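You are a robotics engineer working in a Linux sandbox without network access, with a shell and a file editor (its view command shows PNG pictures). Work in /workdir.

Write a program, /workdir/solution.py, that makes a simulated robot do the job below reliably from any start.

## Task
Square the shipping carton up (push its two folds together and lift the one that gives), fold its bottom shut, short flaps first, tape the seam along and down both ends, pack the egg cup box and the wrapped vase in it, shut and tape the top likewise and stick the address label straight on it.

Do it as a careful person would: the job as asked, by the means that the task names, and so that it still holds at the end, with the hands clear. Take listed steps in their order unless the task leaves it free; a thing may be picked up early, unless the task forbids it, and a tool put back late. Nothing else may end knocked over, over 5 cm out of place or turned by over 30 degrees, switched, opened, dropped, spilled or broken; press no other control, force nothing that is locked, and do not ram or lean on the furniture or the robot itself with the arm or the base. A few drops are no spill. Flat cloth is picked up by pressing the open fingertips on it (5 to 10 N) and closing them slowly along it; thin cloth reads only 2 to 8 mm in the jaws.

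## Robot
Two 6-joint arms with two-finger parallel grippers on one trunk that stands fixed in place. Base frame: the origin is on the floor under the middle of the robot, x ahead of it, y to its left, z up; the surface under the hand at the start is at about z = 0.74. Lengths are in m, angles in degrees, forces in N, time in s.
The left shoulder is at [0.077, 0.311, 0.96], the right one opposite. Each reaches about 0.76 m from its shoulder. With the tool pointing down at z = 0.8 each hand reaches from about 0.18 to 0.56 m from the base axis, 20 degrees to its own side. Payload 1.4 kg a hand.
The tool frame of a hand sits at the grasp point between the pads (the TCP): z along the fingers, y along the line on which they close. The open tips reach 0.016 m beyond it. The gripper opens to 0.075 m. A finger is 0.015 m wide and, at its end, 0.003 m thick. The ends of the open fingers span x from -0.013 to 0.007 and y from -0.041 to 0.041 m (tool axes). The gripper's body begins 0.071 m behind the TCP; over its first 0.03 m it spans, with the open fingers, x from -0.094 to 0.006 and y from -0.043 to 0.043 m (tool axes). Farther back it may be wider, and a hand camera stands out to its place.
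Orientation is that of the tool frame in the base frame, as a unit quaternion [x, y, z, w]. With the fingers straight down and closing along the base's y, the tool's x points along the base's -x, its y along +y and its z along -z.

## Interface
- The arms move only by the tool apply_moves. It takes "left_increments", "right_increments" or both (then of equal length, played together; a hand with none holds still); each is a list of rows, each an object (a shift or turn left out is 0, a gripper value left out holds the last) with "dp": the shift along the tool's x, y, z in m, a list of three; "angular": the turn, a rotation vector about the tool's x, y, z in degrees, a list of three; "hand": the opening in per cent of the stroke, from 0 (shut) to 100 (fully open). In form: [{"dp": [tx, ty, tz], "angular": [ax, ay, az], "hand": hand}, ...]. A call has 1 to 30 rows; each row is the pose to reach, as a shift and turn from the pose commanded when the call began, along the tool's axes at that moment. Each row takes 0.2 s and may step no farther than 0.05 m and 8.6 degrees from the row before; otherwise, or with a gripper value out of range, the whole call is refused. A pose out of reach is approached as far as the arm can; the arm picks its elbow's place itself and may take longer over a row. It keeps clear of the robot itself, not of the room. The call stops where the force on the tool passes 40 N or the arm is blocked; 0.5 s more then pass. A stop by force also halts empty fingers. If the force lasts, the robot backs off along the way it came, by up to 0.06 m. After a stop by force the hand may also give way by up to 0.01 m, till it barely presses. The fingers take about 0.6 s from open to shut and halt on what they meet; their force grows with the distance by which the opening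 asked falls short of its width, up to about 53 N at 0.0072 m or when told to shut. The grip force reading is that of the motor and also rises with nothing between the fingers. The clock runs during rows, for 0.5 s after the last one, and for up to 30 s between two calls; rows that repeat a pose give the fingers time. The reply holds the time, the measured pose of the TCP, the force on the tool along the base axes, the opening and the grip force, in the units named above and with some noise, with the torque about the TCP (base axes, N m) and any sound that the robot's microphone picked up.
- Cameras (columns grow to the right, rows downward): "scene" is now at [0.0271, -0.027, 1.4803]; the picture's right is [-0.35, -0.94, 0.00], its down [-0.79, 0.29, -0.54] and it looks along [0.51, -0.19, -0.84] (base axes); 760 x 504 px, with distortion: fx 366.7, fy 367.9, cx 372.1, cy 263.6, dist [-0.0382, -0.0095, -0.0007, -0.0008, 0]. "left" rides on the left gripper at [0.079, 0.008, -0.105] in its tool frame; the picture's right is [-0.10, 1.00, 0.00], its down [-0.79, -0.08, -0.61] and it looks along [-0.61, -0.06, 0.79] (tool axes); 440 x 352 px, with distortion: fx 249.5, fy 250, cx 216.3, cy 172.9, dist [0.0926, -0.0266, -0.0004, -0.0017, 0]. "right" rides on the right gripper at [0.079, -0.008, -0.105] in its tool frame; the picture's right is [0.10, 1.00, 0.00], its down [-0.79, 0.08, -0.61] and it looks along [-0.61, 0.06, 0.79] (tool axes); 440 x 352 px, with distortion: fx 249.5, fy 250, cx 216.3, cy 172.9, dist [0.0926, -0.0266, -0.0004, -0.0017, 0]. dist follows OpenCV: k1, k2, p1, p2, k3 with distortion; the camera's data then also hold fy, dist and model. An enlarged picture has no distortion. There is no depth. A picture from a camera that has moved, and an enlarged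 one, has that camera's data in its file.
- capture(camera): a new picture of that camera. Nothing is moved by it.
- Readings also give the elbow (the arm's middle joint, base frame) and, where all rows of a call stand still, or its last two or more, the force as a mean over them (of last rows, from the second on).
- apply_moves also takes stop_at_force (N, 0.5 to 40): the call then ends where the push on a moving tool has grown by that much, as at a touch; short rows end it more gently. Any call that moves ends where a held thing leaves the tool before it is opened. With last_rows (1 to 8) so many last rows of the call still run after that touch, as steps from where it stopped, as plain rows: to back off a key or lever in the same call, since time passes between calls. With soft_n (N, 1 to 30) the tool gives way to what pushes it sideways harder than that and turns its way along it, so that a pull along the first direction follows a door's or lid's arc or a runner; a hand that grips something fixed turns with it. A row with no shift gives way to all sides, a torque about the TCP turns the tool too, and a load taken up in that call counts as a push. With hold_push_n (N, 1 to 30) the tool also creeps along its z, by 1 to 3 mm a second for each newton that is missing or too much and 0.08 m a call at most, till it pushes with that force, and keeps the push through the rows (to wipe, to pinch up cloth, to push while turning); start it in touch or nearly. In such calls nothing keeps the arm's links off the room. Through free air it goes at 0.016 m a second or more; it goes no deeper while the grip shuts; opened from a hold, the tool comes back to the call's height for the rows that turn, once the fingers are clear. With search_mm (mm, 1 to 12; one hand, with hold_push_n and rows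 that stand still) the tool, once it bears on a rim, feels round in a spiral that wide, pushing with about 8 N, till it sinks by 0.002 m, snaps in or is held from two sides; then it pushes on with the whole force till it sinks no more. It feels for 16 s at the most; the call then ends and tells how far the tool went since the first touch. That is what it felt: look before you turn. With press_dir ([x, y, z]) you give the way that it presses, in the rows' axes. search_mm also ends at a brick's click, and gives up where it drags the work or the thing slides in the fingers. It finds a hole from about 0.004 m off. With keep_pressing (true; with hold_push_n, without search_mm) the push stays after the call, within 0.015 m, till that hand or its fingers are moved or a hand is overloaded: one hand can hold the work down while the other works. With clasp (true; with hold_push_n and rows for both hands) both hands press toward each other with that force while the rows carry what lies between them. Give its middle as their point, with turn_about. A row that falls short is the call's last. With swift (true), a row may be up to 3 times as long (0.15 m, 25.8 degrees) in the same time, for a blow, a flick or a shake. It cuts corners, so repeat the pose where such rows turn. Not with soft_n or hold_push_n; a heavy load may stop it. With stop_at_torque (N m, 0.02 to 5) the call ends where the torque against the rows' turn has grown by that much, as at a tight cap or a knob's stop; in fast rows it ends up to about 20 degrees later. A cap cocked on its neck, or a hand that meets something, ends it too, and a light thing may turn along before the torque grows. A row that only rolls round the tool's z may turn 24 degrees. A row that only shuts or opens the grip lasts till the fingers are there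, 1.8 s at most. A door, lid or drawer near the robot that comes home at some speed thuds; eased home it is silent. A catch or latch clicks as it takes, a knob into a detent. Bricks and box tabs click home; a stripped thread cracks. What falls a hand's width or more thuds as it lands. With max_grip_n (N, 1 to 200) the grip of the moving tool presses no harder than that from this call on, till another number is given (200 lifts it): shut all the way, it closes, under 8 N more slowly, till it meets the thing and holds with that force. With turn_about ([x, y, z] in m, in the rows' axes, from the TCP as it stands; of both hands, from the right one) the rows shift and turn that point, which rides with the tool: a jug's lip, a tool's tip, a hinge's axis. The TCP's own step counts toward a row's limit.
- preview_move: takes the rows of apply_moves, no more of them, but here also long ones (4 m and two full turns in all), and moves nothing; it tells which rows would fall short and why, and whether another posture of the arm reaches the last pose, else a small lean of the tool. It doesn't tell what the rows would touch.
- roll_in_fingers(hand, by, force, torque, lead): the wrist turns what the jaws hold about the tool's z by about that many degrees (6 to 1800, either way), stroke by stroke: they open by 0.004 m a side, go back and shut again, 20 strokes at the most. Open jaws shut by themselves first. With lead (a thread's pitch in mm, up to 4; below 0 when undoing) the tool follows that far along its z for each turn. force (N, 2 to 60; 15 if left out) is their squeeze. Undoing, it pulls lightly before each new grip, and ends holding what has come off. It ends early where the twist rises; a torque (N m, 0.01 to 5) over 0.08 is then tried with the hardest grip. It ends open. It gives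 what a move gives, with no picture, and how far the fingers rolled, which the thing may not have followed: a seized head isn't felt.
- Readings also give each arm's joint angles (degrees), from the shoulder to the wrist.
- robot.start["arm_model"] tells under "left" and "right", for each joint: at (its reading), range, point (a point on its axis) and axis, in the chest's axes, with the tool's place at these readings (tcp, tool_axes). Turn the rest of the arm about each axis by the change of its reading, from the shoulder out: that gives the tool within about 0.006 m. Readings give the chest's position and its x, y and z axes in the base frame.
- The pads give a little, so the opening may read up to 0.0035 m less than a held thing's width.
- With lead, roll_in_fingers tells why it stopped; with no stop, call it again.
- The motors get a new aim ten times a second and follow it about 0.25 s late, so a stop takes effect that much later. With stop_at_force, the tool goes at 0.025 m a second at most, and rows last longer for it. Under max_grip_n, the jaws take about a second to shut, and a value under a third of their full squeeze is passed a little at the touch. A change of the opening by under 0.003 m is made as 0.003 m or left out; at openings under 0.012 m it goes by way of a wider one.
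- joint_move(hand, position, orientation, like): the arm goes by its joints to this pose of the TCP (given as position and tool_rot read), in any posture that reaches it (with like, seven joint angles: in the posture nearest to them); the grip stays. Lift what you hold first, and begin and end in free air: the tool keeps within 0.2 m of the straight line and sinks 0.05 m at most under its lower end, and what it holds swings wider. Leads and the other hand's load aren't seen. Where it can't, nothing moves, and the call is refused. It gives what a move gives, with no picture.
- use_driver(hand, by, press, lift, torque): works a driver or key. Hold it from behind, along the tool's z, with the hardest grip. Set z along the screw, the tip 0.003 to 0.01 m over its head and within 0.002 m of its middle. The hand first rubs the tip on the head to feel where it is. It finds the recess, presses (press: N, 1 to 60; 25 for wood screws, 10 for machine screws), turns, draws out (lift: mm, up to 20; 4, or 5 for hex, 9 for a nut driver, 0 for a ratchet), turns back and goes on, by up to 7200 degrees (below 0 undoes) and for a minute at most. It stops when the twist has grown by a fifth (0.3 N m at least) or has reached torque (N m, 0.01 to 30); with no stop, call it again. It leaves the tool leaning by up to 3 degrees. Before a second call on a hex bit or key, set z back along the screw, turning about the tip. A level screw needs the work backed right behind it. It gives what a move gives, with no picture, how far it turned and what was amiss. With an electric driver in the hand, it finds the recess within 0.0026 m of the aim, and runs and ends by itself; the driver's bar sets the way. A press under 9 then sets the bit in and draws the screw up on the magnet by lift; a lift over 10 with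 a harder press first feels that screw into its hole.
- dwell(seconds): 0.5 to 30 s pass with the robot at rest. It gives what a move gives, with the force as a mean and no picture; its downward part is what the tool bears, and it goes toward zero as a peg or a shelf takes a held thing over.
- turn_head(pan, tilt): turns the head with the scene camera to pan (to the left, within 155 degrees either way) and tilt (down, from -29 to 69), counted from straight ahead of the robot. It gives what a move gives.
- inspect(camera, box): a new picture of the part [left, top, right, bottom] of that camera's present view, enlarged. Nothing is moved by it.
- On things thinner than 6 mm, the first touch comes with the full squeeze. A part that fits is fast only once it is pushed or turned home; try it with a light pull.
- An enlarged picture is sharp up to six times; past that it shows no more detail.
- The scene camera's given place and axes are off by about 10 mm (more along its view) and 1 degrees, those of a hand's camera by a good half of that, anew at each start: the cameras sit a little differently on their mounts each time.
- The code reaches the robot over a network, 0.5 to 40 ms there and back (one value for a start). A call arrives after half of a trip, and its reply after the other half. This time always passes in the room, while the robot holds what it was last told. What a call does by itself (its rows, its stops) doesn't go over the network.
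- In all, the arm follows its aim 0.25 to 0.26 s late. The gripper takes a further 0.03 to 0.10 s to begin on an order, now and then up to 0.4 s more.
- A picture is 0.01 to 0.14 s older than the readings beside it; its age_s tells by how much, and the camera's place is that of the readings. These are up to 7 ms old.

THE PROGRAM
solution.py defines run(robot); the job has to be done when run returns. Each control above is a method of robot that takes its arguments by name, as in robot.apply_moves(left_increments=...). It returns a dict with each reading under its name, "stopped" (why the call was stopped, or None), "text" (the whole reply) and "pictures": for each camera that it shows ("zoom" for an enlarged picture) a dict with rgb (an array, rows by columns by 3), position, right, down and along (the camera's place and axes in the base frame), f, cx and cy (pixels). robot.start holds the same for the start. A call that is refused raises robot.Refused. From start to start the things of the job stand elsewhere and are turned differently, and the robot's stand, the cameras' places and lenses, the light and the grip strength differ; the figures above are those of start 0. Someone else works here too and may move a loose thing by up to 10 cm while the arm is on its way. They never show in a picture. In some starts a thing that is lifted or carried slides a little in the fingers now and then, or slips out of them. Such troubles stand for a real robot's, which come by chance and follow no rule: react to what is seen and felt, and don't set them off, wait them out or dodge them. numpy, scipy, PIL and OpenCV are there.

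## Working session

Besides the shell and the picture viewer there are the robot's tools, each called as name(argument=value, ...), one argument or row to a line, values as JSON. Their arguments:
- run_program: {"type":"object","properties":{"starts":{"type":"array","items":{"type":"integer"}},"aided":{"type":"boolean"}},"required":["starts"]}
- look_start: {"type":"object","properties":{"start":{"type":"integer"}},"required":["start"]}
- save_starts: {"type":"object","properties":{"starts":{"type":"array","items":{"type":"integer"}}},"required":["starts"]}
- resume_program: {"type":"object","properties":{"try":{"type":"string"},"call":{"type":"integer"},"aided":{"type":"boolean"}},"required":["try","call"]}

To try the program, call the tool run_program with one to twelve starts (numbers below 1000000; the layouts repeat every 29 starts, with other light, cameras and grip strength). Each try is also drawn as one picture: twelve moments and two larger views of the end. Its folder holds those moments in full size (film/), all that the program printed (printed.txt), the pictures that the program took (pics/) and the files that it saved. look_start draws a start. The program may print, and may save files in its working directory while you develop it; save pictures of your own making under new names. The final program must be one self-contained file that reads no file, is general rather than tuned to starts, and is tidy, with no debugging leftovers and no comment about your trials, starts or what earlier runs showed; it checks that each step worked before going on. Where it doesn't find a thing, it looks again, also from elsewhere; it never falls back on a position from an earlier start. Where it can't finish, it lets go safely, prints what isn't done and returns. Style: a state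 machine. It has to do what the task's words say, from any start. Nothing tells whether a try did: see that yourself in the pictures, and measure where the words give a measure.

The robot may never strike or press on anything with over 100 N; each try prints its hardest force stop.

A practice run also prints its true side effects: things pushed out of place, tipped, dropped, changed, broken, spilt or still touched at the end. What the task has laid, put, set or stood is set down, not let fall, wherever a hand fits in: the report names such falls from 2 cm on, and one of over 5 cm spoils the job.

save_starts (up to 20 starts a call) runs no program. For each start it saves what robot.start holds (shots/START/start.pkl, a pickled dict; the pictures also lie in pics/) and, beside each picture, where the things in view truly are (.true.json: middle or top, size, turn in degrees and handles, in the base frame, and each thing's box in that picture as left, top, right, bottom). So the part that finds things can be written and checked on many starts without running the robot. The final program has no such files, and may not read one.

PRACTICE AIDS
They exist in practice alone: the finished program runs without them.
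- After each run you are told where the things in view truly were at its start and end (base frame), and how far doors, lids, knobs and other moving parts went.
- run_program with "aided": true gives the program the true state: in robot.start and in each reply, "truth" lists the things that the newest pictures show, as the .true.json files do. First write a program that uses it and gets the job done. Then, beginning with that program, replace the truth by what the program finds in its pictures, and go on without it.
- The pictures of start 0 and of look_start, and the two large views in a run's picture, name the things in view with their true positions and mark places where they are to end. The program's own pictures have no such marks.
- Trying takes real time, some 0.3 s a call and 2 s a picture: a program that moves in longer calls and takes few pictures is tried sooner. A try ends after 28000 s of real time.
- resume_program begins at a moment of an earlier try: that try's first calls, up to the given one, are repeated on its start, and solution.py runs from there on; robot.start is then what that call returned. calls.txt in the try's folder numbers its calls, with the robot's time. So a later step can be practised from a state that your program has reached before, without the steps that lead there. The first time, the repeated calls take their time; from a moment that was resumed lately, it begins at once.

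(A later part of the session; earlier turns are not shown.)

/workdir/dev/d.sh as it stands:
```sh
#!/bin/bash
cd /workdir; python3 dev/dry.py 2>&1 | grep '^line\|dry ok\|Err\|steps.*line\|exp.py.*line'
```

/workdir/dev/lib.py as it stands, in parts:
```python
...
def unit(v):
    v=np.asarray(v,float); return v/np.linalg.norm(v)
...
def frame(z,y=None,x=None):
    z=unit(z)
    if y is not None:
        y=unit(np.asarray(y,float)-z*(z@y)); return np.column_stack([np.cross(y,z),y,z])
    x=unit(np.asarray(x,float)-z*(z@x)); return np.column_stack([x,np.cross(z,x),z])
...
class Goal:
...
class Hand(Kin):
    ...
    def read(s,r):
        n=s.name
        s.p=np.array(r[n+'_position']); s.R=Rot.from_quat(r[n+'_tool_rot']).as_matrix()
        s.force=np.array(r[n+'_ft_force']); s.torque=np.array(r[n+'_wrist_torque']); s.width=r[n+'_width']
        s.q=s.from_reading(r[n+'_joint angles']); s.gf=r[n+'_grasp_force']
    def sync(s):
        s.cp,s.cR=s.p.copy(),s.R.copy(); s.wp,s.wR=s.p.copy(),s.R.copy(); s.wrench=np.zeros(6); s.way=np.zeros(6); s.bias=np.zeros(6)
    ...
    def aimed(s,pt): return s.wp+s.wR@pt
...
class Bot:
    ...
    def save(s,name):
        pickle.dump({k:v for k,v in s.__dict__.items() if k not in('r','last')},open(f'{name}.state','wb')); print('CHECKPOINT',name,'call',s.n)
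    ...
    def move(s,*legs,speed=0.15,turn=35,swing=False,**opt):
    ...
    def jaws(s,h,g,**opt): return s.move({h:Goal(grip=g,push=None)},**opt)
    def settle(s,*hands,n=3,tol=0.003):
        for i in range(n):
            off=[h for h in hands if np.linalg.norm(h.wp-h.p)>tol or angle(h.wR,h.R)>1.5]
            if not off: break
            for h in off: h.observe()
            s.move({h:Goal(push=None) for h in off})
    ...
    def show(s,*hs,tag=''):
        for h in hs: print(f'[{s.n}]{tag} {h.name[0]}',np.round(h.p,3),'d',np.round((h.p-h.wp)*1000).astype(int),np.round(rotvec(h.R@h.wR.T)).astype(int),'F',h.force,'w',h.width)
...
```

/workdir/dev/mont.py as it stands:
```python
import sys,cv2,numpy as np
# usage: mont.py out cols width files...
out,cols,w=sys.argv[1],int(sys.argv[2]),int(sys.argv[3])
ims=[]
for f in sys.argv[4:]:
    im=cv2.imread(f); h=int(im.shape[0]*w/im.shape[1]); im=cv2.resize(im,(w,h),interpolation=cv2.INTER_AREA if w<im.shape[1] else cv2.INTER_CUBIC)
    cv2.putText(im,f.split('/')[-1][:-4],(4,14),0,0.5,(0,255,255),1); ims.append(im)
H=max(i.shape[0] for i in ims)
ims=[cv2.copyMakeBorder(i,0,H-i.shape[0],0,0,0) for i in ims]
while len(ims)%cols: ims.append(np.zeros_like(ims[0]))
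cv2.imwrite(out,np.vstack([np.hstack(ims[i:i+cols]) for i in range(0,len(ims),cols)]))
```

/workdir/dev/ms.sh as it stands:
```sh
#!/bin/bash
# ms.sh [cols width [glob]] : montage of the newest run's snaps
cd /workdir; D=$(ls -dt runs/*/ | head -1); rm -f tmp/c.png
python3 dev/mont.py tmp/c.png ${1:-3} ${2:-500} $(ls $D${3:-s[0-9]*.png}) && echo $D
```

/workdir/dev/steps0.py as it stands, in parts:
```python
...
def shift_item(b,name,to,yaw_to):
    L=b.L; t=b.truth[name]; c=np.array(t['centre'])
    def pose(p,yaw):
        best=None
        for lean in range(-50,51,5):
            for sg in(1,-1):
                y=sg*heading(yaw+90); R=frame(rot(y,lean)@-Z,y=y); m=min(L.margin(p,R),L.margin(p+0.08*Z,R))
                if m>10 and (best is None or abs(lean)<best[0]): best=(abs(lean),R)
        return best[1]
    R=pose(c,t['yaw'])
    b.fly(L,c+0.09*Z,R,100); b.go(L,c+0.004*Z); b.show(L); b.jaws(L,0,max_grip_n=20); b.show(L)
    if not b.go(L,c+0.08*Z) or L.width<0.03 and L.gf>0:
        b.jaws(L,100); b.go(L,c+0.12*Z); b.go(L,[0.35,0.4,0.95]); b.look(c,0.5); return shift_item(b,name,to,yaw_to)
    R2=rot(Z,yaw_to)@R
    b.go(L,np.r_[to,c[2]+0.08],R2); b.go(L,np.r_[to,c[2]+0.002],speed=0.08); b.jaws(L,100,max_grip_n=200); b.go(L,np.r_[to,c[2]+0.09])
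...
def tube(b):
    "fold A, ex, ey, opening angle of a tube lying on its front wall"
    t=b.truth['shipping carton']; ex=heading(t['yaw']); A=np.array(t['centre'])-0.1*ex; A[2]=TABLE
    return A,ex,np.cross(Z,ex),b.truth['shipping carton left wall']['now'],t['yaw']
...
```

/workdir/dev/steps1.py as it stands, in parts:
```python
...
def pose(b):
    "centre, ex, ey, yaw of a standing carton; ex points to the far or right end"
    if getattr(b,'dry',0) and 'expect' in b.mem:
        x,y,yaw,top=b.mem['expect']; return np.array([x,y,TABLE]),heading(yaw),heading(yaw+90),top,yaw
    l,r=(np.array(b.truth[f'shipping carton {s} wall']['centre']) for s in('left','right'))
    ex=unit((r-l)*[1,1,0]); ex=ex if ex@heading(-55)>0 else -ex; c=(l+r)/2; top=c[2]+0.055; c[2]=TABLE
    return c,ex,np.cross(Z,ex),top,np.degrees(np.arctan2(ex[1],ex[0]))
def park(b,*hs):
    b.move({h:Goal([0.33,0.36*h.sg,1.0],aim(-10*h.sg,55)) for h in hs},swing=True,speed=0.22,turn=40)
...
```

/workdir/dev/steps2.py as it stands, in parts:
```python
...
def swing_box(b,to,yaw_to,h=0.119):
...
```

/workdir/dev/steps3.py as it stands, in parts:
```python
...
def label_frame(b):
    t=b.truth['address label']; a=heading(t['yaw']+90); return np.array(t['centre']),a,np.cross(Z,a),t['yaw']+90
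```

View /workdir/tmp/c.png

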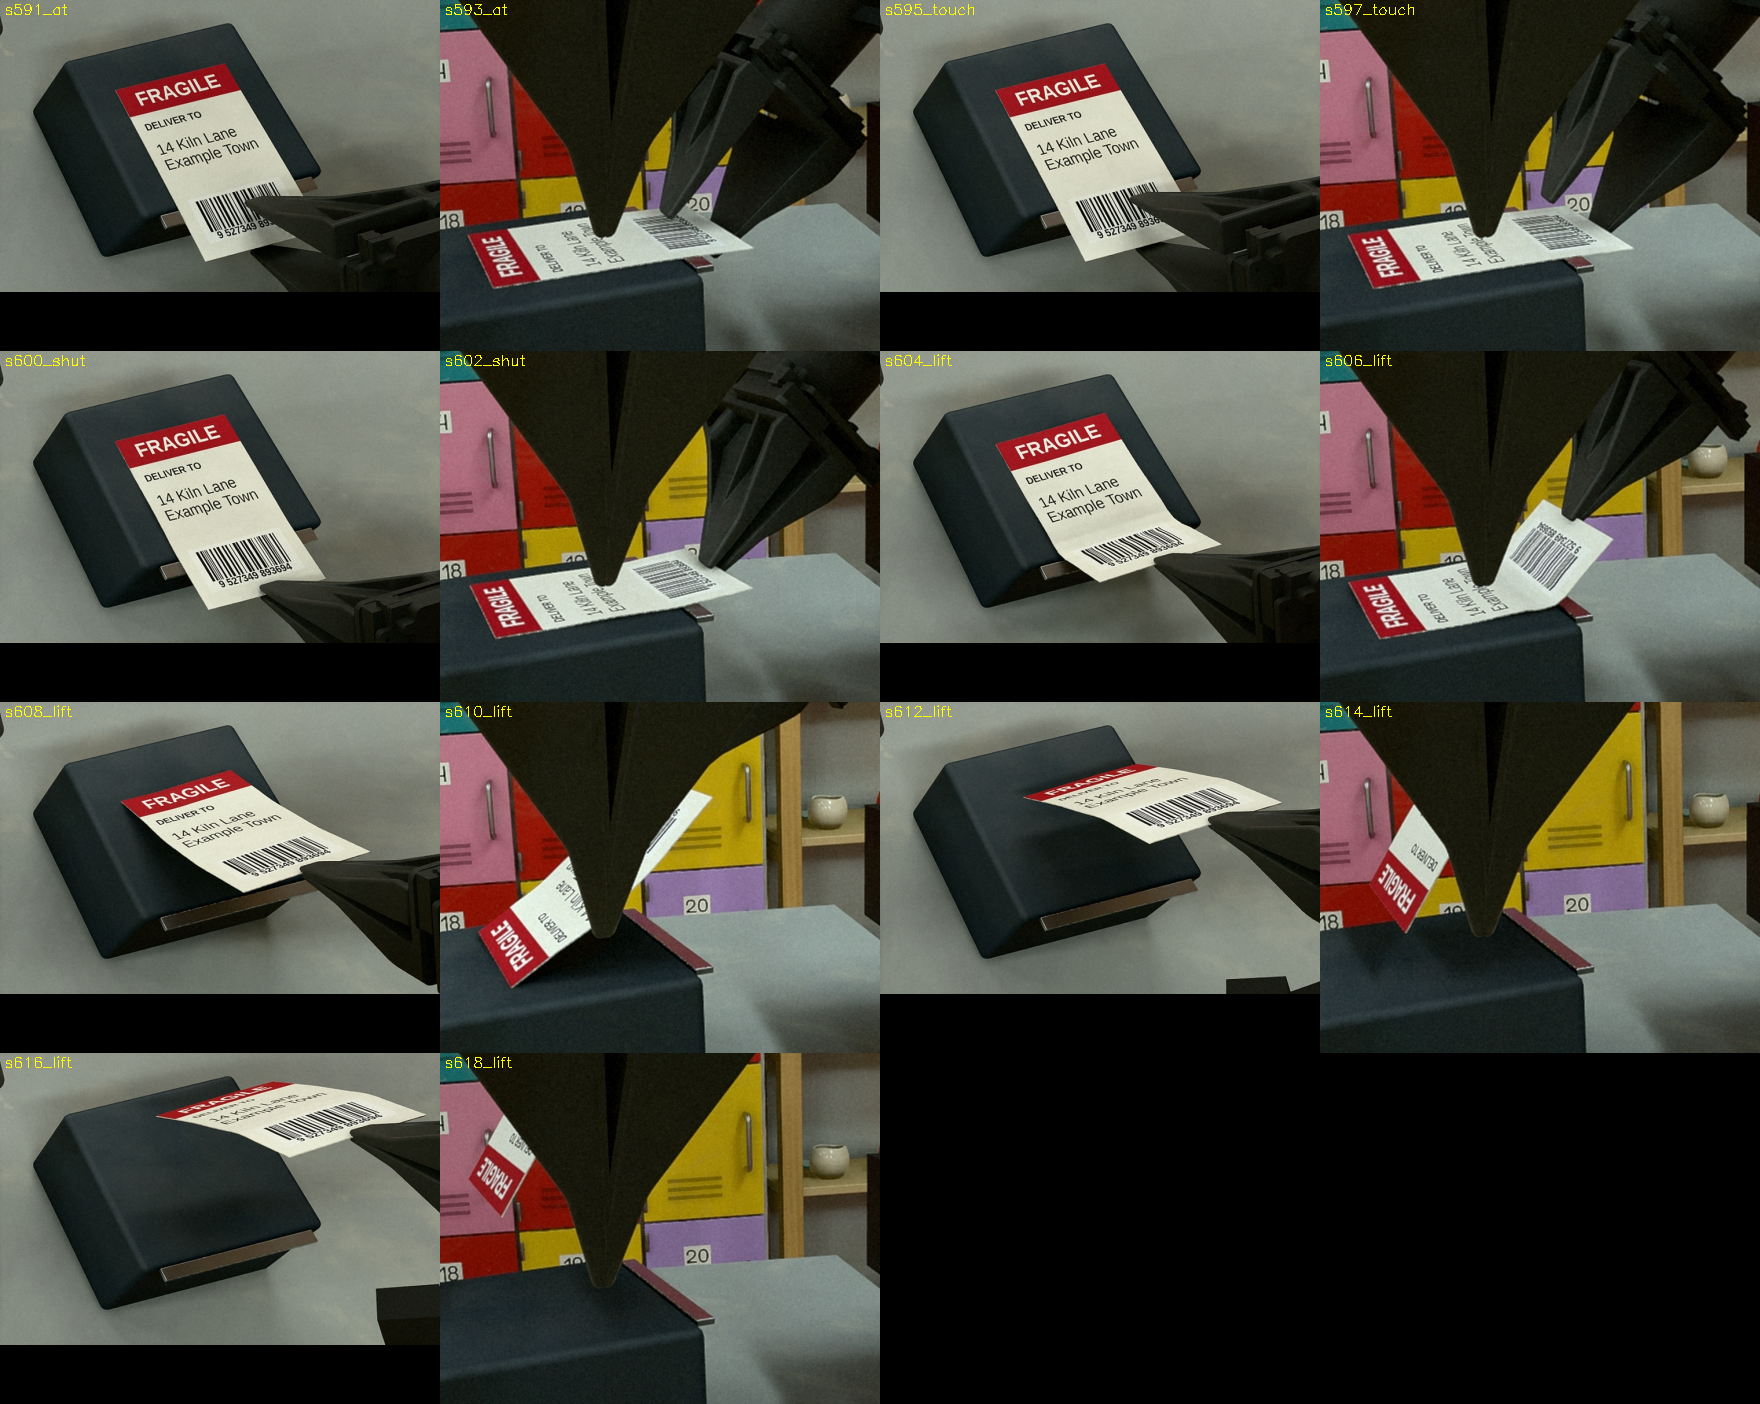

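```bash
cd /workdir
cat >> dev/steps3.py <<'E'
def take_label(b,pitch=45,roll=90,deep=0.014):
    R=b.R; o,a,n,yaw=label_frame(b); M=aim(yaw,pitch,roll); H=o-0.019*a; R.bias*=0
    low=lambda w:np.array([0,-w/2*np.sign(roll),0.016-deep]); edge=lambda th:H-0.038*(cos(th)*a-sin(th)*Z); w=0.042
    b.fly(R,edge(0)+0.09*Z,M,w/0.075*100,at=low(w)); b.go(R,edge(0)-0.015*a+0.02*Z,at=low(w)); b.settle(R)
    b.track({R:Goal(edge(0)-0.012*a-0.004*Z,at=low(w))},{R:Goal(edge(0)-0.004*Z,at=low(w))},speed=0.04); b.settle(R,tol=0.002)
    b.track(*[{R:Goal(edge(pitch*k),at=low(w))} for k in(0.33,0.66,0.9)],speed=0.03)
    b.move(*[{R:Goal(edge(pitch*0.9),grip=k/0.075*100,at=low(k))} for k in(0.03,0.02,0.01,0)],speed=0.02,max_grip_n=20); b.jaws(R,0); b.jaws(R,0)
    b.snap('pinched',o+0.03*Z,0.25); b.show(R)
    F=o+0.057*a; hinge=np.array([0,0,0.016-deep+0.038])
    b.move(*[{R:Goal(F-0.076*(cos(t)*a-sin(t)*Z),at=hinge)} for t in(15,30,45)],speed=0.04); b.go(R,R.wp+0.06*Z,speed=0.08)
    b.snap('peeled',o+0.06*Z,0.25); print(b.tr('address label')); b.mem['hinge']=hinge; b.mem['roll']=roll
def stick_label(b,pitch=35):
    L,R=b.L,b.R; c,ex,ey,top,yaw=pose(b); hinge=b.mem['hinge']; M=aim(yaw,pitch,b.mem['roll']); T=c-0.02*ey; T[2]=top+0.001; F=T+0.057*ex
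    def rep(t): b.snap(t,T+0.03*Z,0.3); print(t,b.tr('address label'))
    arc=lambda t,dz=0:Goal(F-0.076*(cos(t)*ex-sin(t)*Z)+dz*Z,M,at=hinge); print(T,yaw)
    b.move({R:arc(pitch+10,0.06)},swing=True,speed=0.15); b.track({R:arc(pitch+10,0.012)},speed=0.06); b.settle(R,tol=0.002); rep('over'); b.save('over')
    b.track({R:arc(pitch+10)},{R:arc(30)},speed=0.03); rep('30')
    b.track({R:arc(15)},{R:arc(2)},speed=0.03); rep('flat')
    ML=aim(yaw-55,55); P=T+0.035*ex
    b.fly(L,P+0.06*Z+0.02*ey,ML,0,at=TIP); b.go(L,P+0.02*Z,at=TIP); b.settle(L); b.go(L,P,at=TIP,speed=0.04); b.go(L,P,at=TIP,push=-6*Z); rep('pressed')
    b.move(*[{R:Goal(R.aimed(np.array([0,0,0.016])),grip=k/0.075*100,at=np.array([0,-k/2*np.sign(b.mem['roll']),0.016]))} for k in(0.008,0.016,0.024)],speed=0.03,max_grip_n=200); rep('open')
    b.go(R,R.wp-0.035*ex+0.005*Z,speed=0.03); rep('out'); b.go(R,R.wp-0.02*ex+0.08*Z); park(b,R)
    for s in(0,-0.04):
        b.go(L,P+0.015*Z,at=TIP); P=T+s*ex; b.go(L,P+0.03*Z,at=TIP); b.settle(L); b.go(L,P,at=TIP,speed=0.04); b.go(L,P,at=TIP,push=-6*Z); rep('pressed')
    b.go(L,P+0.05*Z,at=TIP); park(b,L); rep('done')
E
cat > dev/exp.py <<'E'
from steps3 import *
def run(robot):
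    b=Bot(robot,'/workdir/runs/074_start0/taped2.state'); L,R=b.L,b.R
    swing_box(b,(0.45,0.02),25,h=0.06); b.move({h:Goal(h.wp+0.1*Z) for h in(L,R)}); park(b,L,R); b.snap('swung',[0.45,0.02,0.8],0.4); b.save('swung')
    take_label(b); stick_label(b)
E
dev/d.sh
```

```text
dry ok
```

resume_program(
  try="074_start0",
  call=582,
  aided=true,
)

```text
start 0: the program ran to its end; ended at 965 s after 69 calls; force stops 0; side effects: none; picture: runs/081_start0/film.png
truly, at the start (base frame, m): shipping carton middle [0.418, -0.008, 0.742], turned -100.0 degrees; egg cup box middle [0.435, 0.176, 0.763], turned -57.0 degrees; shipping carton inside top [0.372, 0.001, 0.813], turned -100.0 degrees; wrapped vase middle [0.605, 0.137, 0.762], turned 7.0 degrees; address label middle [0.317, -0.351, 0.815], turned -76.0 degrees; shipping carton back bottom flap middle [0.305, -0.129, 0.751], turned to 0.0 degrees (shut 90.0, open 0.0); shipping carton back wall middle [0.393, -0.146, 0.751], turned to 178.0 degrees (shut 90.0, open 0.0); shipping carton front bottom flap middle [0.331, 0.008, 0.742], turned to 0.0 degrees (shut 90.0, open 0.0); shipping carton left bottom flap middle [0.34, 0.037, 0.748], turned to 0.0 degrees (shut 90.0, open 0.0); shipping carton back top flap middle [0.48, -0.162, 0.751], turned to 0.0 degrees (shut 90.0, open 0.0); label feeder middle [0.342, -0.344, 0.777], turned -76.0 degrees; shipping carton left wall middle [0.424, 0.022, 0.748], turned to 2.0 degrees (shut 90.0, open 0.0); shipping carton front top flap middle [0.506, -0.024, 0.742], turned to 0.0 degrees (shut 90.0, open 0.0); shipping carton left top flap middle [0.507, 0.006, 0.748], turned to 0.0 degrees (shut 90.0, open 0.0); red tape gun middle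 [0.593, -0.413, 0.769], turned 114.0 degrees
truly, at the end (base frame, m): shipping carton middle [0.46, -0.051, 0.795], turned -166.0 degrees; address label middle [0.444, -0.001, 0.85], turned -76.0 degrees; label feeder middle [0.342, -0.344, 0.777], turned -76.0 degrees; red tape gun middle [0.601, -0.377, 0.769], turned 113.0 degrees; shipping carton back wall middle [0.423, 0.088, 0.795], turned to 90.4 degrees (shut 90.0, open 0.0); shipping carton back top flap middle [0.432, 0.054, 0.848], turned to 90.1 degrees (shut 90.0, open 0.0); shipping carton right top flap middle [0.377, 0.002, 0.844], turned to 89.9 degrees (shut 90.0, open 0.0); shipping carton front top flap middle [0.451, -0.016, 0.848], turned to 90.3 degrees (shut 90.0, open 0.0); shipping carton left top flap middle [0.505, 0.035, 0.844], turned to 89.9 degrees (shut 90.0, open 0.0); shipping carton right wall middle [0.343, -0.007, 0.795], turned to 89.6 degrees (shut 90.0, open 0.0); shipping carton left wall middle [0.54, 0.044, 0.795], turned to 89.6 degrees (shut 90.0, open 0.0)
truly, parts that move: shipping carton back bottom flap turns from 90 (shut) to 0 (open) degrees: 0 at the start, 0 to 0 on the way, 0 at the end; shipping carton back wall turns from 90 (shut) to 0 (open) degrees: 178 at the start, 90.4 to 178 on the way, 90.4 at the end; shipping carton front bottom flap turns from 90 (shut) to 0 (open) degrees: 0 at the start, 0 to 0 on the way, 0 at the end; shipping carton left bottom flap turns from 90 (shut) to 0 (open) degrees: 0 at the start, 0 to 0 on the way, 0 at the end; shipping carton back top flap turns from 90 (shut) to 0 (open) degrees: 0 at the start, 0 to 90.3 on the way, 90.1 at the end; shipping carton left wall turns from 90 (shut) to 0 (open) degrees: 2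 at the start, 2 to 89.6 on the way, 89.6 at the end; shipping carton front top flap turns from 90 (shut) to 0 (open) degrees: 0 at the start, 0 to 90.3 on the way, 90.3 at the end; shipping carton left top flap turns from 90 (shut) to 0 (open) degrees: 0 at the start, 0 to 90 on the way, 89.9 at the end
CHECKPOINT swung call 596
[610] r [ 0.271 -0.354  0.846] d [2 9 5] [ 5 -2  0] F [-4.2 -3.4  6.7] w 0.0001
{'centre': [0.323, -0.354, 0.908], 'yaw': -76.0, 'tilt': 53, 'foot_top_z': [0.862, 0.953], 'size': [0.076, 0.114, 0.0]}
[ 0.4465 -0.0009  0.851 ] 14.514266293668433
over {'centre': [0.455, 0.002, 0.904], 'yaw': -75.0, 'tilt': 47, 'foot_top_z': [0.865, 0.944], 'size': [0.076, 0.114, 0.0]}
CHECKPOINT over call 619
30 {'centre': [0.451, -0.001, 0.885], 'yaw': -76.0, 'tilt': 41, 'foot_top_z': [0.85, 0.921], 'size': [0.076, 0.114, 0.0]}
flat {'centre': [0.45, -0.001, 0.868], 'yaw': -76.0, 'tilt': 19, 'foot_top_z': [0.85, 0.887], 'size': [0.076, 0.114, 0.0]}
pressed {'centre': [0.449, 0.0, 0.869], 'yaw': -76.0, 'tilt': 28, 'foot_top_z': [0.85, 0.888], 'size': [0.076, 0.114, 0.0]}
open {'centre': [0.449, 0.0, 0.869], 'yaw': -76.0, 'tilt': 24, 'foot_top_z': [0.849, 0.889], 'size': [0.076, 0.114, 0.0]}
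out {'centre': [0.444, -0.001, 0.851], 'yaw': -76.0, 'tilt': 4, 'foot_top_z': [0.849, 0.853], 'size': [0.076, 0.114, 0.0]}
pressed {'centre': [0.444, -0.001, 0.85], 'yaw': -76.0, 'tilt': 0, 'foot_top_z': [0.849, 0.85], 'size': [0.076, 0.114, 0.0]}
pressed {'centre': [0.444, -0.001, 0.85], 'yaw': -76.0, 'tilt': 0, 'foot_top_z': [0.849, 0.85], 'size': [0.076, 0.114, 0.0]}
done {'centre': [0.444, -0.001, 0.85], 'yaw': -76.0, 'tilt': 0, 'foot_top_z': [0.849, 0.85], 'size': [0.076, 0.114, 0.0]}
```

```bash
cd /workdir; dev/ms.sh 4 440
```

```text
runs/081_start0/
```

View /workdir/tmp/c.png

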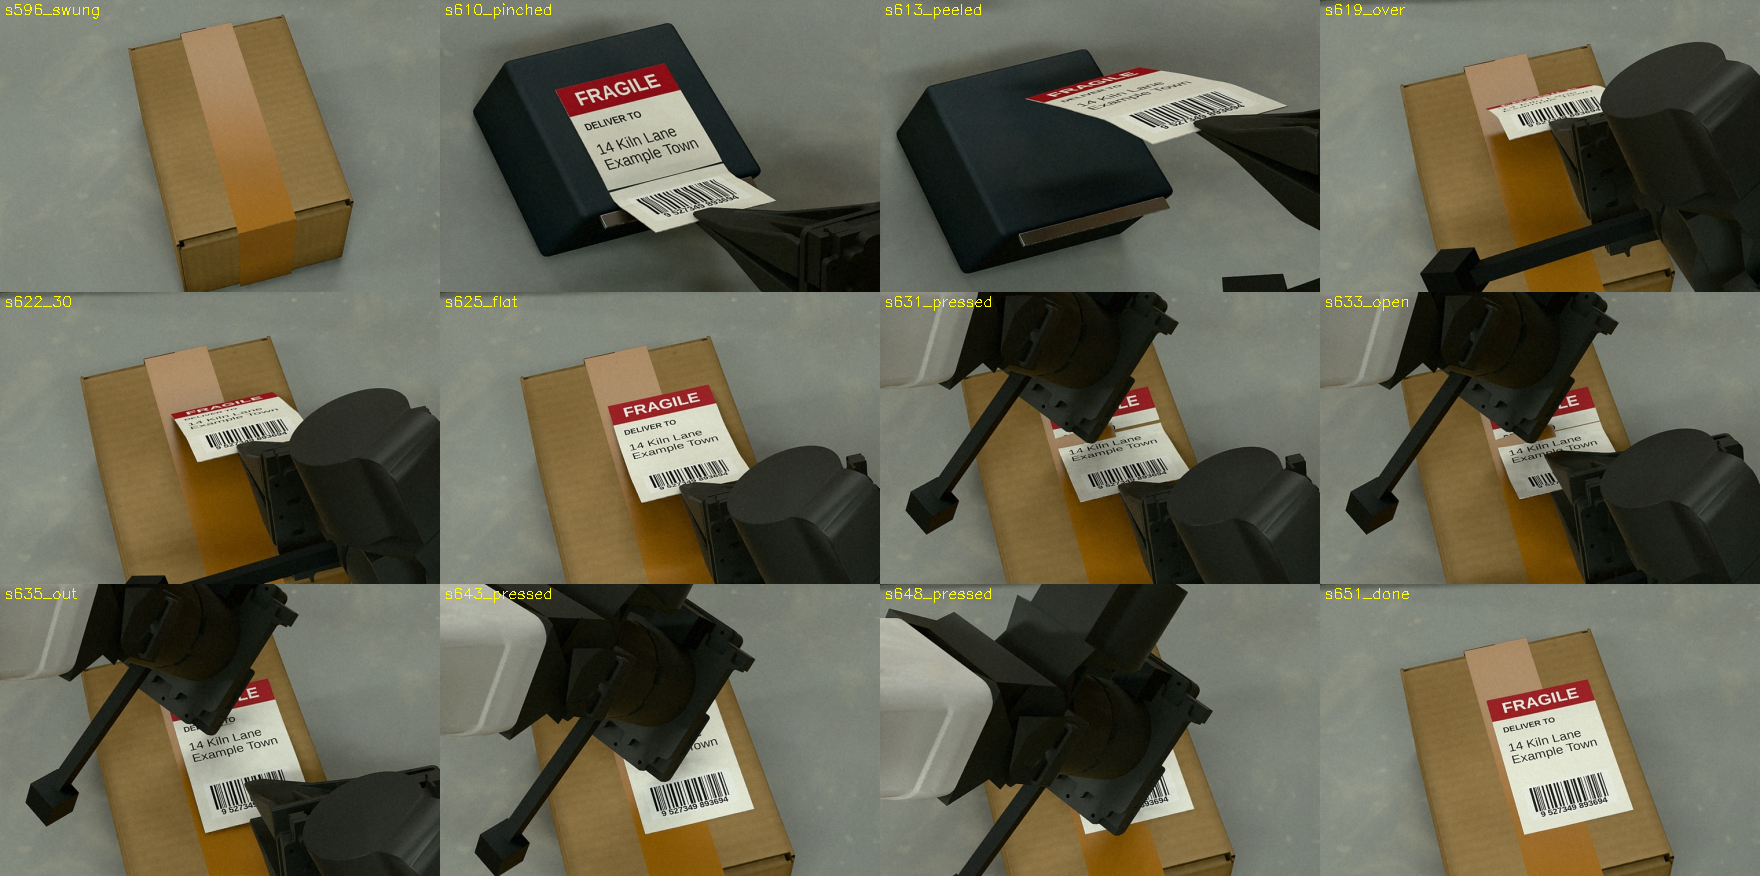

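```bash
cd /workdir
cat >> dev/steps3.py <<'E'
def pop(b,leanL=58,leans=(22,2),forces=(12,16,20),lift=0.03):
    L,R=b.L,b.R; A,ex,ey,th0,yaw=tube(b); A=A-0.002*ex; C=A+0.344*ex+0.0087*Z
    EDGE=np.array([-0.003,0.003,0.016]); FACE=np.array([-0.003,0.005,0.009])
    ML=rot(ey,-leanL)@aim(yaw+90,62,0); MR=lambda lean:rot(ey,lean)@aim(yaw+90,62,0)
    L.bias*=0; R.bias*=0
    b.move({L:Goal(A-0.03*ex+0.06*Z,ML,0,at=EDGE),R:Goal(C+0.025*ex+0.06*Z,MR(leans[0]),0,at=FACE)},swing=True,speed=0.22,turn=40)
    b.move({L:Goal(A-0.01*ex+0.015*Z,at=EDGE),R:Goal(C+0.015*ex+0.015*Z,at=FACE)}); b.settle(L,R)
    b.move({L:Goal(A-0.008*ex,at=EDGE),R:Goal(C+0.012*ex+0.004*Z,at=FACE)},speed=0.03); b.go(L,at=EDGE,push=-8*Z); b.settle(R,tol=0.002)
    A=A-0.008*ex; C=C-0.008*ex+0.004*Z
    def both(f,dz,lean):
        d=unit(C+dz*Z-A); return {L:Goal(A,ML,push=f*d*[1,1,0]-8*Z,at=EDGE),R:Goal(C+dz*Z,MR(lean),push=-f*d,at=FACE)}
    def rep(t):
        d=R.at(FACE)-L.at(EDGE); print(t,'gap %.1f up %.1f'%(np.linalg.norm(d)*1000,d[2]*1000),'L',((L.at(EDGE)-A)*1000).round(),'lean',np.degrees(np.arcsin(-R.R[:,2]@ex)).round(),R.force[1],L.force[1]); return np.linalg.norm(d)
    b.move({R:Goal(C,at=FACE)},speed=0.03); b.move(both(5,0,leans[0])); b.move(both(6,lift,leans[0]),speed=0.04); g0=rep('lifted')
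    for k,f in enumerate(forces):
        for lean in np.linspace(*leans,5)[::1-2*(k%2)]:
            ok=b.move(both(f,lift,lean),turn=12)
            if rep(f'{f}N {lean:.0f}')<g0-0.008 or not ok: b.snap('pop',A+0.17*ex,0.5); print(tube(b)[3]); return
    b.snap('nopop',A+0.17*ex,0.5); print(tube(b)[3])
E
cat > dev/exp.py <<'E'
from steps3 import *
def run(robot):
    b=Bot(robot,'/workdir/runs/011_start0/dragged.state'); L,R=b.L,b.R
    for h in(L,R):
        k=Hand(h.name); h.lo,h.hi=k.lo,k.hi; h.sync()
    pop(b)
E
dev/d.sh
```

```text
dry ok
```

resume_program(
  try="011_start0",
  call=23,
  aided=true,
)

```text
start 0: the program ran to its end; ended at 61 s after 17 calls; force stops 0; side effects: pot carton is still touched; pot carton back is still touched; picture: runs/082_start0/film.png
truly, at the start (base frame, m): shipping carton middle [0.418, -0.008, 0.742], turned -100.0 degrees; egg cup box middle [0.435, 0.176, 0.763], turned -57.0 degrees; shipping carton inside top [0.372, 0.001, 0.813], turned -100.0 degrees; wrapped vase middle [0.605, 0.137, 0.762], turned 7.0 degrees; address label middle [0.317, -0.351, 0.815], turned -76.0 degrees; shipping carton back bottom flap middle [0.305, -0.129, 0.751], turned to 0.0 degrees (shut 90.0, open 0.0); shipping carton back wall middle [0.393, -0.146, 0.751], turned to 178.0 degrees (shut 90.0, open 0.0); shipping carton front bottom flap middle [0.331, 0.008, 0.742], turned to 0.0 degrees (shut 90.0, open 0.0); shipping carton left bottom flap middle [0.34, 0.037, 0.748], turned to 0.0 degrees (shut 90.0, open 0.0); shipping carton back top flap middle [0.48, -0.162, 0.751], turned to 0.0 degrees (shut 90.0, open 0.0); label feeder middle [0.342, -0.344, 0.777], turned -76.0 degrees; shipping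 carton left wall middle [0.424, 0.022, 0.748], turned to 2.0 degrees (shut 90.0, open 0.0); shipping carton front top flap middle [0.506, -0.024, 0.742], turned to 0.0 degrees (shut 90.0, open 0.0); shipping carton left top flap middle [0.507, 0.006, 0.748], turned to 0.0 degrees (shut 90.0, open 0.0); red tape gun middle [0.593, -0.413, 0.769], turned 114.0 degrees
truly, at the end (base frame, m): shipping carton middle [0.417, 0.155, 0.751], turned -92.0 degrees; egg cup box middle [0.502, 0.302, 0.763], turned -42.0 degrees; shipping carton inside top [0.37, 0.163, 0.822], turned -92.0 degrees; wrapped vase middle [0.514, 0.459, 0.762], turned 31.0 degrees; address label middle [0.317, -0.351, 0.815], turned -76.0 degrees; shipping carton right wall middle [0.411, -0.014, 0.769], turned to 2.0 degrees (shut 90.0, open 0.0); shipping carton left wall middle [0.418, 0.186, 0.755], turned to 2.0 degrees (shut 90.0, open 0.0); shipping carton back wall middle [0.412, 0.017, 0.773], turned to 178.0 degrees (shut 90.0, open 0.0); shipping carton left bottom flap middle [0.333, 0.188, 0.755], turned to 0.0 degrees (shut 90.0, open 0.0); shipping carton right bottom flap middle [0.327, -0.011, 0.769], turned to 0.0 degrees (shut 90.0, open 0.0); shipping carton left top flap middle [0.503, 0.183, 0.755], turned to -0.1 degrees (shut 90.0, open 0.0); shipping carton back bottom flap middle [0.324, 0.019, 0.773], turned to 0.0 degrees (shut 90.0, open 0.0); shipping carton front bottom flap middle [0.328, 0.158, 0.751], turned to 0.1 degrees (shut 90.0, open 0.0); shipping carton back top flap middle [0.501, 0.014, 0.773], turned to 0.0 degrees (shut 90.0, open 0.0); shipping carton front top flap middle [0.506, 0.152, 0.751], turned to 0.1 degrees (shut 90.0, open 0.0); label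 feeder middle [0.342, -0.344, 0.777], turned -76.0 degrees
truly, parts that move: shipping carton back bottom flap turns from 90 (shut) to 0 (open) degrees: 0 at the start, 0 to 0 on the way, 0 at the end; shipping carton back wall turns from 90 (shut) to 0 (open) degrees: 178 at the start, 178 to 178 on the way, 178 at the end; shipping carton front bottom flap turns from 90 (shut) to 0 (open) degrees: 0 at the start, 0 to 0.1 on the way, 0.1 at the end; shipping carton left bottom flap turns from 90 (shut) to 0 (open) degrees: 0 at the start, 0 to 0 on the way, 0 at the end; shipping carton back top flap turns from 90 (shut) to 0 (open) degrees: 0 at the start, 0 to 0 on the way, 0 at the end; shipping carton left wall turns from 90 (shut) to 0 (open) degrees: 2 at the start, 2 to 2 on the way, 2 at the end; shipping carton front top flap turns from 90 (shut) to 0 (open) degrees: 0 at the start, 0 to 0.1 on the way, 0.1 at the end; shipping carton left top flap turns from 90 (shut) to 0 (open) degrees: 0 at the start, -0.1 to 0 on the way, -0.1 at the end
lifted gap 344.4 up 46.7 L [-3. -1. -5.] lean 20.0 -4.7 4.8
12N 22 gap 340.6 up 46.2 L [-4. -4. -4.] lean 20.0 -10.1 9.9
12N 17 gap 340.1 up 47.7 L [-4. -4. -4.] lean 17.0 -10.9 9.1
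12N 12 gap 339.4 up 48.8 L [-4. -4. -4.] lean 13.0 -11.5 9.7
12N 7 gap 338.7 up 48.7 L [-4. -4. -4.] lean 8.0 -11.8 8.8
12N 2 gap 338.4 up 48.1 L [-4. -4. -4.] lean 4.0 -12.0 9.2
16N 2 gap 335.9 up 49.0 L [-5. -5. -4.] lean 4.0 -16.3 12.2
2.0
```

```bash
cd /workdir; sed -i 's/<g0-0.008 or not ok/<g0-0.008-0.0009*(f-6) or not ok/' dev/steps3.py; sed -i 's/    pop(b)/    pop(b,forces=(16,20,24,28),leans=(26,-2))/' dev/exp.py
```

```text
(no output)
```

resume_program(
  try="011_start0",
  call=23,
  aided=true,
)

```text
start 0: the program ran to its end; ended at 58 s after 14 calls; force stops 1, the hardest at 40 N; side effects: none; picture: runs/083_start0/film.png
truly, at the start (base frame, m): shipping carton middle [0.418, -0.008, 0.742], turned -100.0 degrees; egg cup box middle [0.435, 0.176, 0.763], turned -57.0 degrees; shipping carton inside top [0.372, 0.001, 0.813], turned -100.0 degrees; wrapped vase middle [0.605, 0.137, 0.762], turned 7.0 degrees; address label middle [0.317, -0.351, 0.815], turned -76.0 degrees; shipping carton back bottom flap middle [0.305, -0.129, 0.751], turned to 0.0 degrees (shut 90.0, open 0.0); shipping carton back wall middle [0.393, -0.146, 0.751], turned to 178.0 degrees (shut 90.0, open 0.0); shipping carton front bottom flap middle [0.331, 0.008, 0.742], turned to 0.0 degrees (shut 90.0, open 0.0); shipping carton left bottom flap middle [0.34, 0.037, 0.748], turned to 0.0 degrees (shut 90.0, open 0.0); shipping carton back top flap middle [0.48, -0.162, 0.751], turned to 0.0 degrees (shut 90.0, open 0.0); label feeder middle [0.342, -0.344, 0.777], turned -76.0 degrees; shipping carton left wall middle [0.424, 0.022, 0.748], turned to 2.0 degrees (shut 90.0, open 0.0); shipping carton front top flap middle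 [0.506, -0.024, 0.742], turned to 0.0 degrees (shut 90.0, open 0.0); shipping carton left top flap middle [0.507, 0.006, 0.748], turned to 0.0 degrees (shut 90.0, open 0.0); red tape gun middle [0.593, -0.413, 0.769], turned 114.0 degrees
truly, at the end (base frame, m): shipping carton middle [0.411, 0.136, 0.742], turned -90.0 degrees; egg cup box middle [0.501, 0.296, 0.763], turned -46.0 degrees; shipping carton inside top [0.363, 0.136, 0.813], turned -90.0 degrees; wrapped vase middle [0.514, 0.459, 0.762], turned 31.0 degrees; address label middle [0.317, -0.351, 0.815], turned -76.0 degrees; shipping carton back wall middle [0.41, -0.004, 0.751], turned to 178.0 degrees (shut 90.0, open 0.0); shipping carton left wall middle [0.411, 0.166, 0.748], turned to 2.0 degrees (shut 90.0, open 0.0); shipping carton back bottom flap middle [0.321, -0.004, 0.751], turned to 0.0 degrees (shut 90.0, open 0.0); shipping carton left bottom flap middle [0.326, 0.166, 0.748], turned to 0.0 degrees (shut 90.0, open 0.0); shipping carton back top flap middle [0.499, -0.005, 0.751], turned to 0.0 degrees (shut 90.0, open 0.0); shipping carton left top flap middle [0.496, 0.165, 0.748], turned to -0.1 degrees (shut 90.0, open 0.0); shipping carton front bottom flap middle [0.322, 0.136, 0.742], turned to 0.1 degrees (shut 90.0, open 0.0); shipping carton front top flap middle [0.499, 0.135, 0.742], turned to 0.1 degrees (shut 90.0, open 0.0); label feeder middle [0.342, -0.344, 0.777], turned -76.0 degrees; leaflet middle [0.8, 0.016, 0.873], turned -88.0 degrees; red tape gun middle [0.593, -0.413, 0.769], turned 114.0 degrees
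truly, parts that move: shipping carton back bottom flap turns from 90 (shut) to 0 (open) degrees: 0 at the start, 0 to 0 on the way, 0 at the end; shipping carton back wall turns from 90 (shut) to 0 (open) degrees: 178 at the start, 178 to 178 on the way, 178 at the end; shipping carton front bottom flap turns from 90 (shut) to 0 (open) degrees: 0 at the start, 0 to 0.1 on the way, 0.1 at the end; shipping carton left bottom flap turns from 90 (shut) to 0 (open) degrees: 0 at the start, 0 to 0 on the way, 0 at the end; shipping carton back top flap turns from 90 (shut) to 0 (open) degrees: 0 at the start, 0 to 0 on the way, 0 at the end; shipping carton left wall turns from 90 (shut) to 0 (open) degrees: 2 at the start, 2 to 2 on the way, 2 at the end; shipping carton front top flap turns from 90 (shut) to 0 (open) degrees: 0 at the start, 0 to 0.1 on the way, 0.1 at the end; shipping carton left top flap turns from 90 (shut) to 0 (open) degrees: 0 at the start, -0.1 to 0 on the way, -0.1 at the end
lifted gap 324.2 up 63.0 L [-2.  1. -5.] lean 28.0 0.4 7.3
STOP stopped in row 3 (left hand): the force on the tool passed its limit at 40 N (the readings are from after the stop); the commanded pose is now the measured one
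16N 26 gap 285.8 up 73.8 L [-10. -13.  -2.] lean 35.0 -0.3 0.5
2.0
```

```bash
cd /workdir; cp runs/082_start0/s0*.png runs/083_start0/s000_prev.png; dev/ms.sh 2 760
```

```text
runs/083_start0/
```

View /workdir/tmp/c.png

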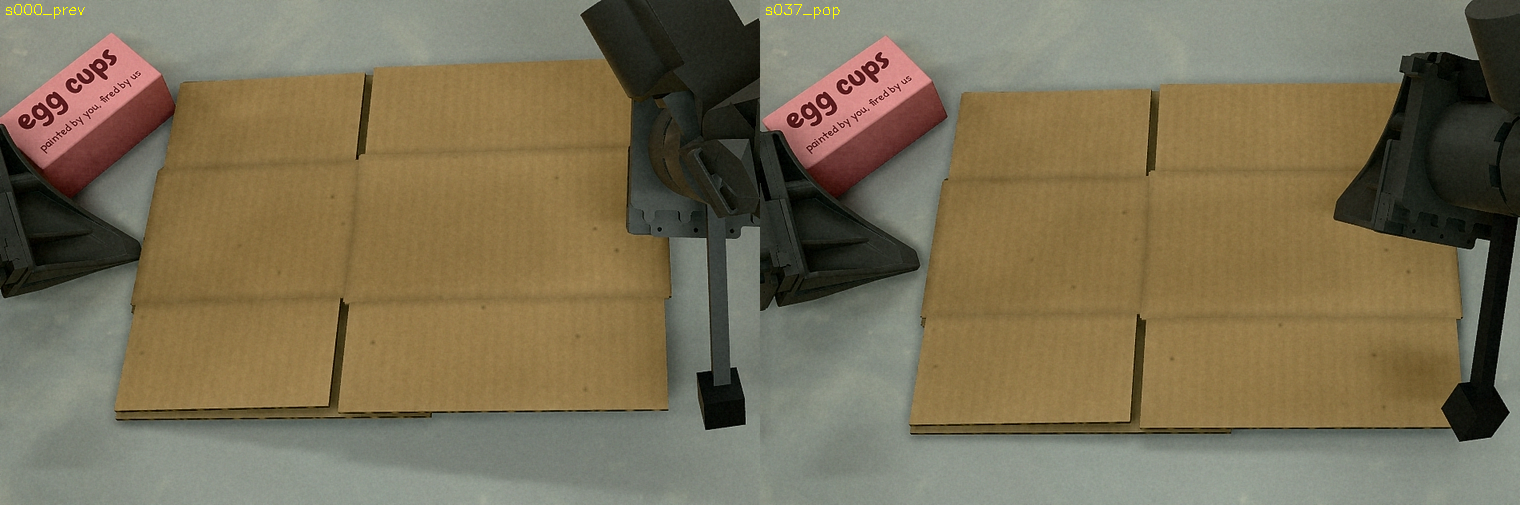

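```bash
cd /workdir; python3 - <<'E'
s=open('dev/steps3.py').read()
i=s.index('def pop(')
s=s[:i]+'''def pop(b,pitchL=50,leans=(18,0),forces=(12,16,20),lift=0.025):
    L,R=b.L,b.R; A,ex,ey,th0,yaw=tube(b); A=A-0.002*ex; C=A+0.344*ex+0.0087*Z
    EDGE=np.array([0,0.003,0.016]); FACE=np.array([0,0.005,0.009])
    ML=frame(cos(pitchL)*ex-sin(pitchL)*Z,x=-ey); MR=lambda lean:rot(ey,lean)@aim(yaw+90,78,0)
    L.bias*=0; R.bias*=0
    b.move({L:Goal(A-0.03*ex+0.06*Z,ML,0,at=EDGE),R:Goal(C+0.025*ex+0.06*Z,MR(leans[0]),0,at=FACE)},swing=True,speed=0.22,turn=40)
    b.move({L:Goal(A-0.012*ex+0.015*Z,at=EDGE),R:Goal(C+0.015*ex+0.015*Z,at=FACE)}); b.settle(L,R)
    b.move({L:Goal(A-0.011*ex,at=EDGE),R:Goal(C+0.012*ex+0.001*Z,at=FACE)},speed=0.03); b.go(L,at=EDGE,push=-8*Z); b.settle(R,tol=0.0015); b.show(L,R)
    A=A-0.008*ex; C=C-0.008*ex+0.001*Z
    def both(f,dz,lean):
        d=unit(C+dz*Z-A); return {L:Goal(A-0.003*ex,ML,push=0.85*f*d*[1,1,0]-8*Z,at=EDGE),R:Goal(C+dz*Z,MR(lean),push=-f*d,at=FACE)}
    def rep(t):
        d=R.at(FACE)-L.at(EDGE); print(t,'gap %.1f up %.1f'%(np.linalg.norm(d)*1000,d[2]*1000),'L',((L.at(EDGE)-A)*1000).round(),'lean',np.degrees(np.arcsin(-R.R[:,2]@ex)).round(),R.force[1],L.force[1]); return np.linalg.norm(d)
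    b.track({R:Goal(C,at=FACE)},speed=0.03); rep('touch'); b.move(both(5,0,leans[0])); rep('5N'); b.move(both(6,lift,leans[0]),speed=0.04); g0=rep('lifted')
    for k,f in enumerate(forces):
        for lean in np.linspace(*leans,4)[::1-2*(k%2)]:
            ok=b.move(both(f,lift,lean),turn=12)
            if rep(f'{f}N {lean:.0f}')<g0-0.008-0.0009*(f-6) or not ok: b.snap('pop',A+0.17*ex,0.5); print(tube(b)[3]); return
    b.snap('nopop',A+0.17*ex,0.5); print(tube(b)[3])
'''
open('dev/steps3.py','w').write(s)
E
sed -i 's/    pop(b.*/    pop(b,forces=(12,16,20,24))/' dev/exp.py; dev/d.sh
```

```text
dry ok
```

resume_program(
  try="011_start0",
  call=23,
  aided=true,
)

```text
start 0: the program ran to its end; ended at 55 s after 12 calls; force stops 0; side effects: parcel gift is still touched; picture: runs/084_start0/film.png
truly, at the start (base frame, m): shipping carton middle [0.418, -0.008, 0.742], turned -100.0 degrees; egg cup box middle [0.435, 0.176, 0.763], turned -57.0 degrees; shipping carton inside top [0.372, 0.001, 0.813], turned -100.0 degrees; wrapped vase middle [0.605, 0.137, 0.762], turned 7.0 degrees; address label middle [0.317, -0.351, 0.815], turned -76.0 degrees; shipping carton back bottom flap middle [0.305, -0.129, 0.751], turned to 0.0 degrees (shut 90.0, open 0.0); shipping carton back wall middle [0.393, -0.146, 0.751], turned to 178.0 degrees (shut 90.0, open 0.0); shipping carton front bottom flap middle [0.331, 0.008, 0.742], turned to 0.0 degrees (shut 90.0, open 0.0); shipping carton left bottom flap middle [0.34, 0.037, 0.748], turned to 0.0 degrees (shut 90.0, open 0.0); shipping carton back top flap middle [0.48, -0.162, 0.751], turned to 0.0 degrees (shut 90.0, open 0.0); label feeder middle [0.342, -0.344, 0.777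], turned -76.0 degrees; shipping carton left wall middle [0.424, 0.022, 0.748], turned to 2.0 degrees (shut 90.0, open 0.0); shipping carton front top flap middle [0.506, -0.024, 0.742], turned to 0.0 degrees (shut 90.0, open 0.0); shipping carton left top flap middle [0.507, 0.006, 0.748], turned to 0.0 degrees (shut 90.0, open 0.0); red tape gun middle [0.593, -0.413, 0.769], turned 114.0 degrees
truly, at the end (base frame, m): shipping carton middle [0.423, 0.177, 0.742], turned -102.0 degrees; egg cup box middle [0.504, 0.299, 0.767], turned -31.0 degrees; shipping carton inside top [0.377, 0.187, 0.813], turned -102.0 degrees; wrapped vase middle [0.514, 0.459, 0.762], turned 31.0 degrees; address label middle [0.317, -0.351, 0.815], turned -76.0 degrees; shipping carton left wall middle [0.429, 0.207, 0.748], turned to 2.0 degrees (shut 90.0, open 0.0); shipping carton left bottom flap middle [0.346, 0.225, 0.748], turned to 0.0 degrees (shut 90.0, open 0.0); shipping carton right wall middle [0.387, 0.011, 0.744], turned to 2.0 degrees (shut 90.0, open 0.0); shipping carton right top flap middle [0.47, -0.007, 0.744], turned to -0.0 degrees (shut 90.0, open 0.0); shipping carton back wall middle [0.393, 0.041, 0.751], turned to 178.0 degrees (shut 90.0, open 0.0); shipping carton front bottom flap middle [0.336, 0.196, 0.742], turned to 0.1 degrees (shut 90.0, open 0.0); shipping carton back top flap middle [0.48, 0.022, 0.751], turned to 0.0 degrees (shut 90.0, open 0.0); shipping carton left top flap middle [0.512, 0.189, 0.748], turned to 0.4 degrees (shut 90.0, open 0.0); shipping carton front top flap middle [0.51, 0.159, 0.742], turned to 0.0 degrees (shut 90.0, open 0.0); shipping carton right bottom flap middle [0.304, 0.029, 0.744], turned to 0.0 degrees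 (shut 90.0, open 0.0); shipping carton back bottom flap middle [0.307, 0.059, 0.751], turned to 0.0 degrees (shut 90.0, open 0.0)
truly, parts that move: shipping carton back bottom flap turns from 90 (shut) to 0 (open) degrees: 0 at the start, 0 to 0 on the way, 0 at the end; shipping carton back wall turns from 90 (shut) to 0 (open) degrees: 178 at the start, 178 to 178 on the way, 178 at the end; shipping carton front bottom flap turns from 90 (shut) to 0 (open) degrees: 0 at the start, 0 to 0.1 on the way, 0.1 at the end; shipping carton left bottom flap turns from 90 (shut) to 0 (open) degrees: 0 at the start, 0 to 0 on the way, 0 at the end; shipping carton back top flap turns from 90 (shut) to 0 (open) degrees: 0 at the start, 0 to 0 on the way, 0 at the end; shipping carton left wall turns from 90 (shut) to 0 (open) degrees: 2 at the start, 2 to 2 on the way, 2 at the end; shipping carton front top flap turns from 90 (shut) to 0 (open) degrees: 0 at the start, 0 to 0.1 on the way, 0 at the end; shipping carton left top flap turns from 90 (shut) to 0 (open) degrees: 0 at the start, -0.1 to 0.4 on the way, 0.4 at the end
[30] l [0.421 0.268 0.769] d [ 3 -1 15] [-1 -1  0] F [-2.1  1.5 18. ] w 0.0
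[30] r [ 0.403 -0.114  0.757] d [ 0 -1  1] [0 0 0] F [ 0.3 -0.9  1.2] w 0.0
touch gap 353.0 up -6.6 L [ 4.  2. 15.] lean 17.0 -1.5 2.5
5N gap 343.1 up -5.9 L [ 4. -1. 15.] lean 18.0 -3.9 4.6
lifted gap 331.6 up 13.5 L [-2. -9. 15.] lean 18.0 -4.2 3.8
12N 18 gap 279.8 up 40.1 L [  2. -19.  14.] lean 27.0 1.1 3.4
2.0
```

```bash
cd /workdir; cat > dev/exp.py <<'E'
from steps3 import *
def run(robot):
    b=Bot(robot,'/workdir/runs/011_start0/dragged.state'); L,R=b.L,b.R
    for h in(L,R):
        k=Hand(h.name); h.lo,h.hi=k.lo,k.hi; h.sync()
    shift_item(b,'egg cup box',(0.28,0.56),70); park(b,L); b.snap('clear',[0.42,0.2,0.74],0.8); b.save('clear')
    pop(b,forces=(12,16,20,24))
E
sed -i 's/if not b.go(L,c+0.08\*Z) or L.width<0.03 and L.gf>0:/if not b.go(L,c+0.08*Z) or L.width<0.03 and L.gf>0 and not getattr(b,"dry",0):/' dev/steps0.py; dev/d.sh
```

```text
dry ok
```

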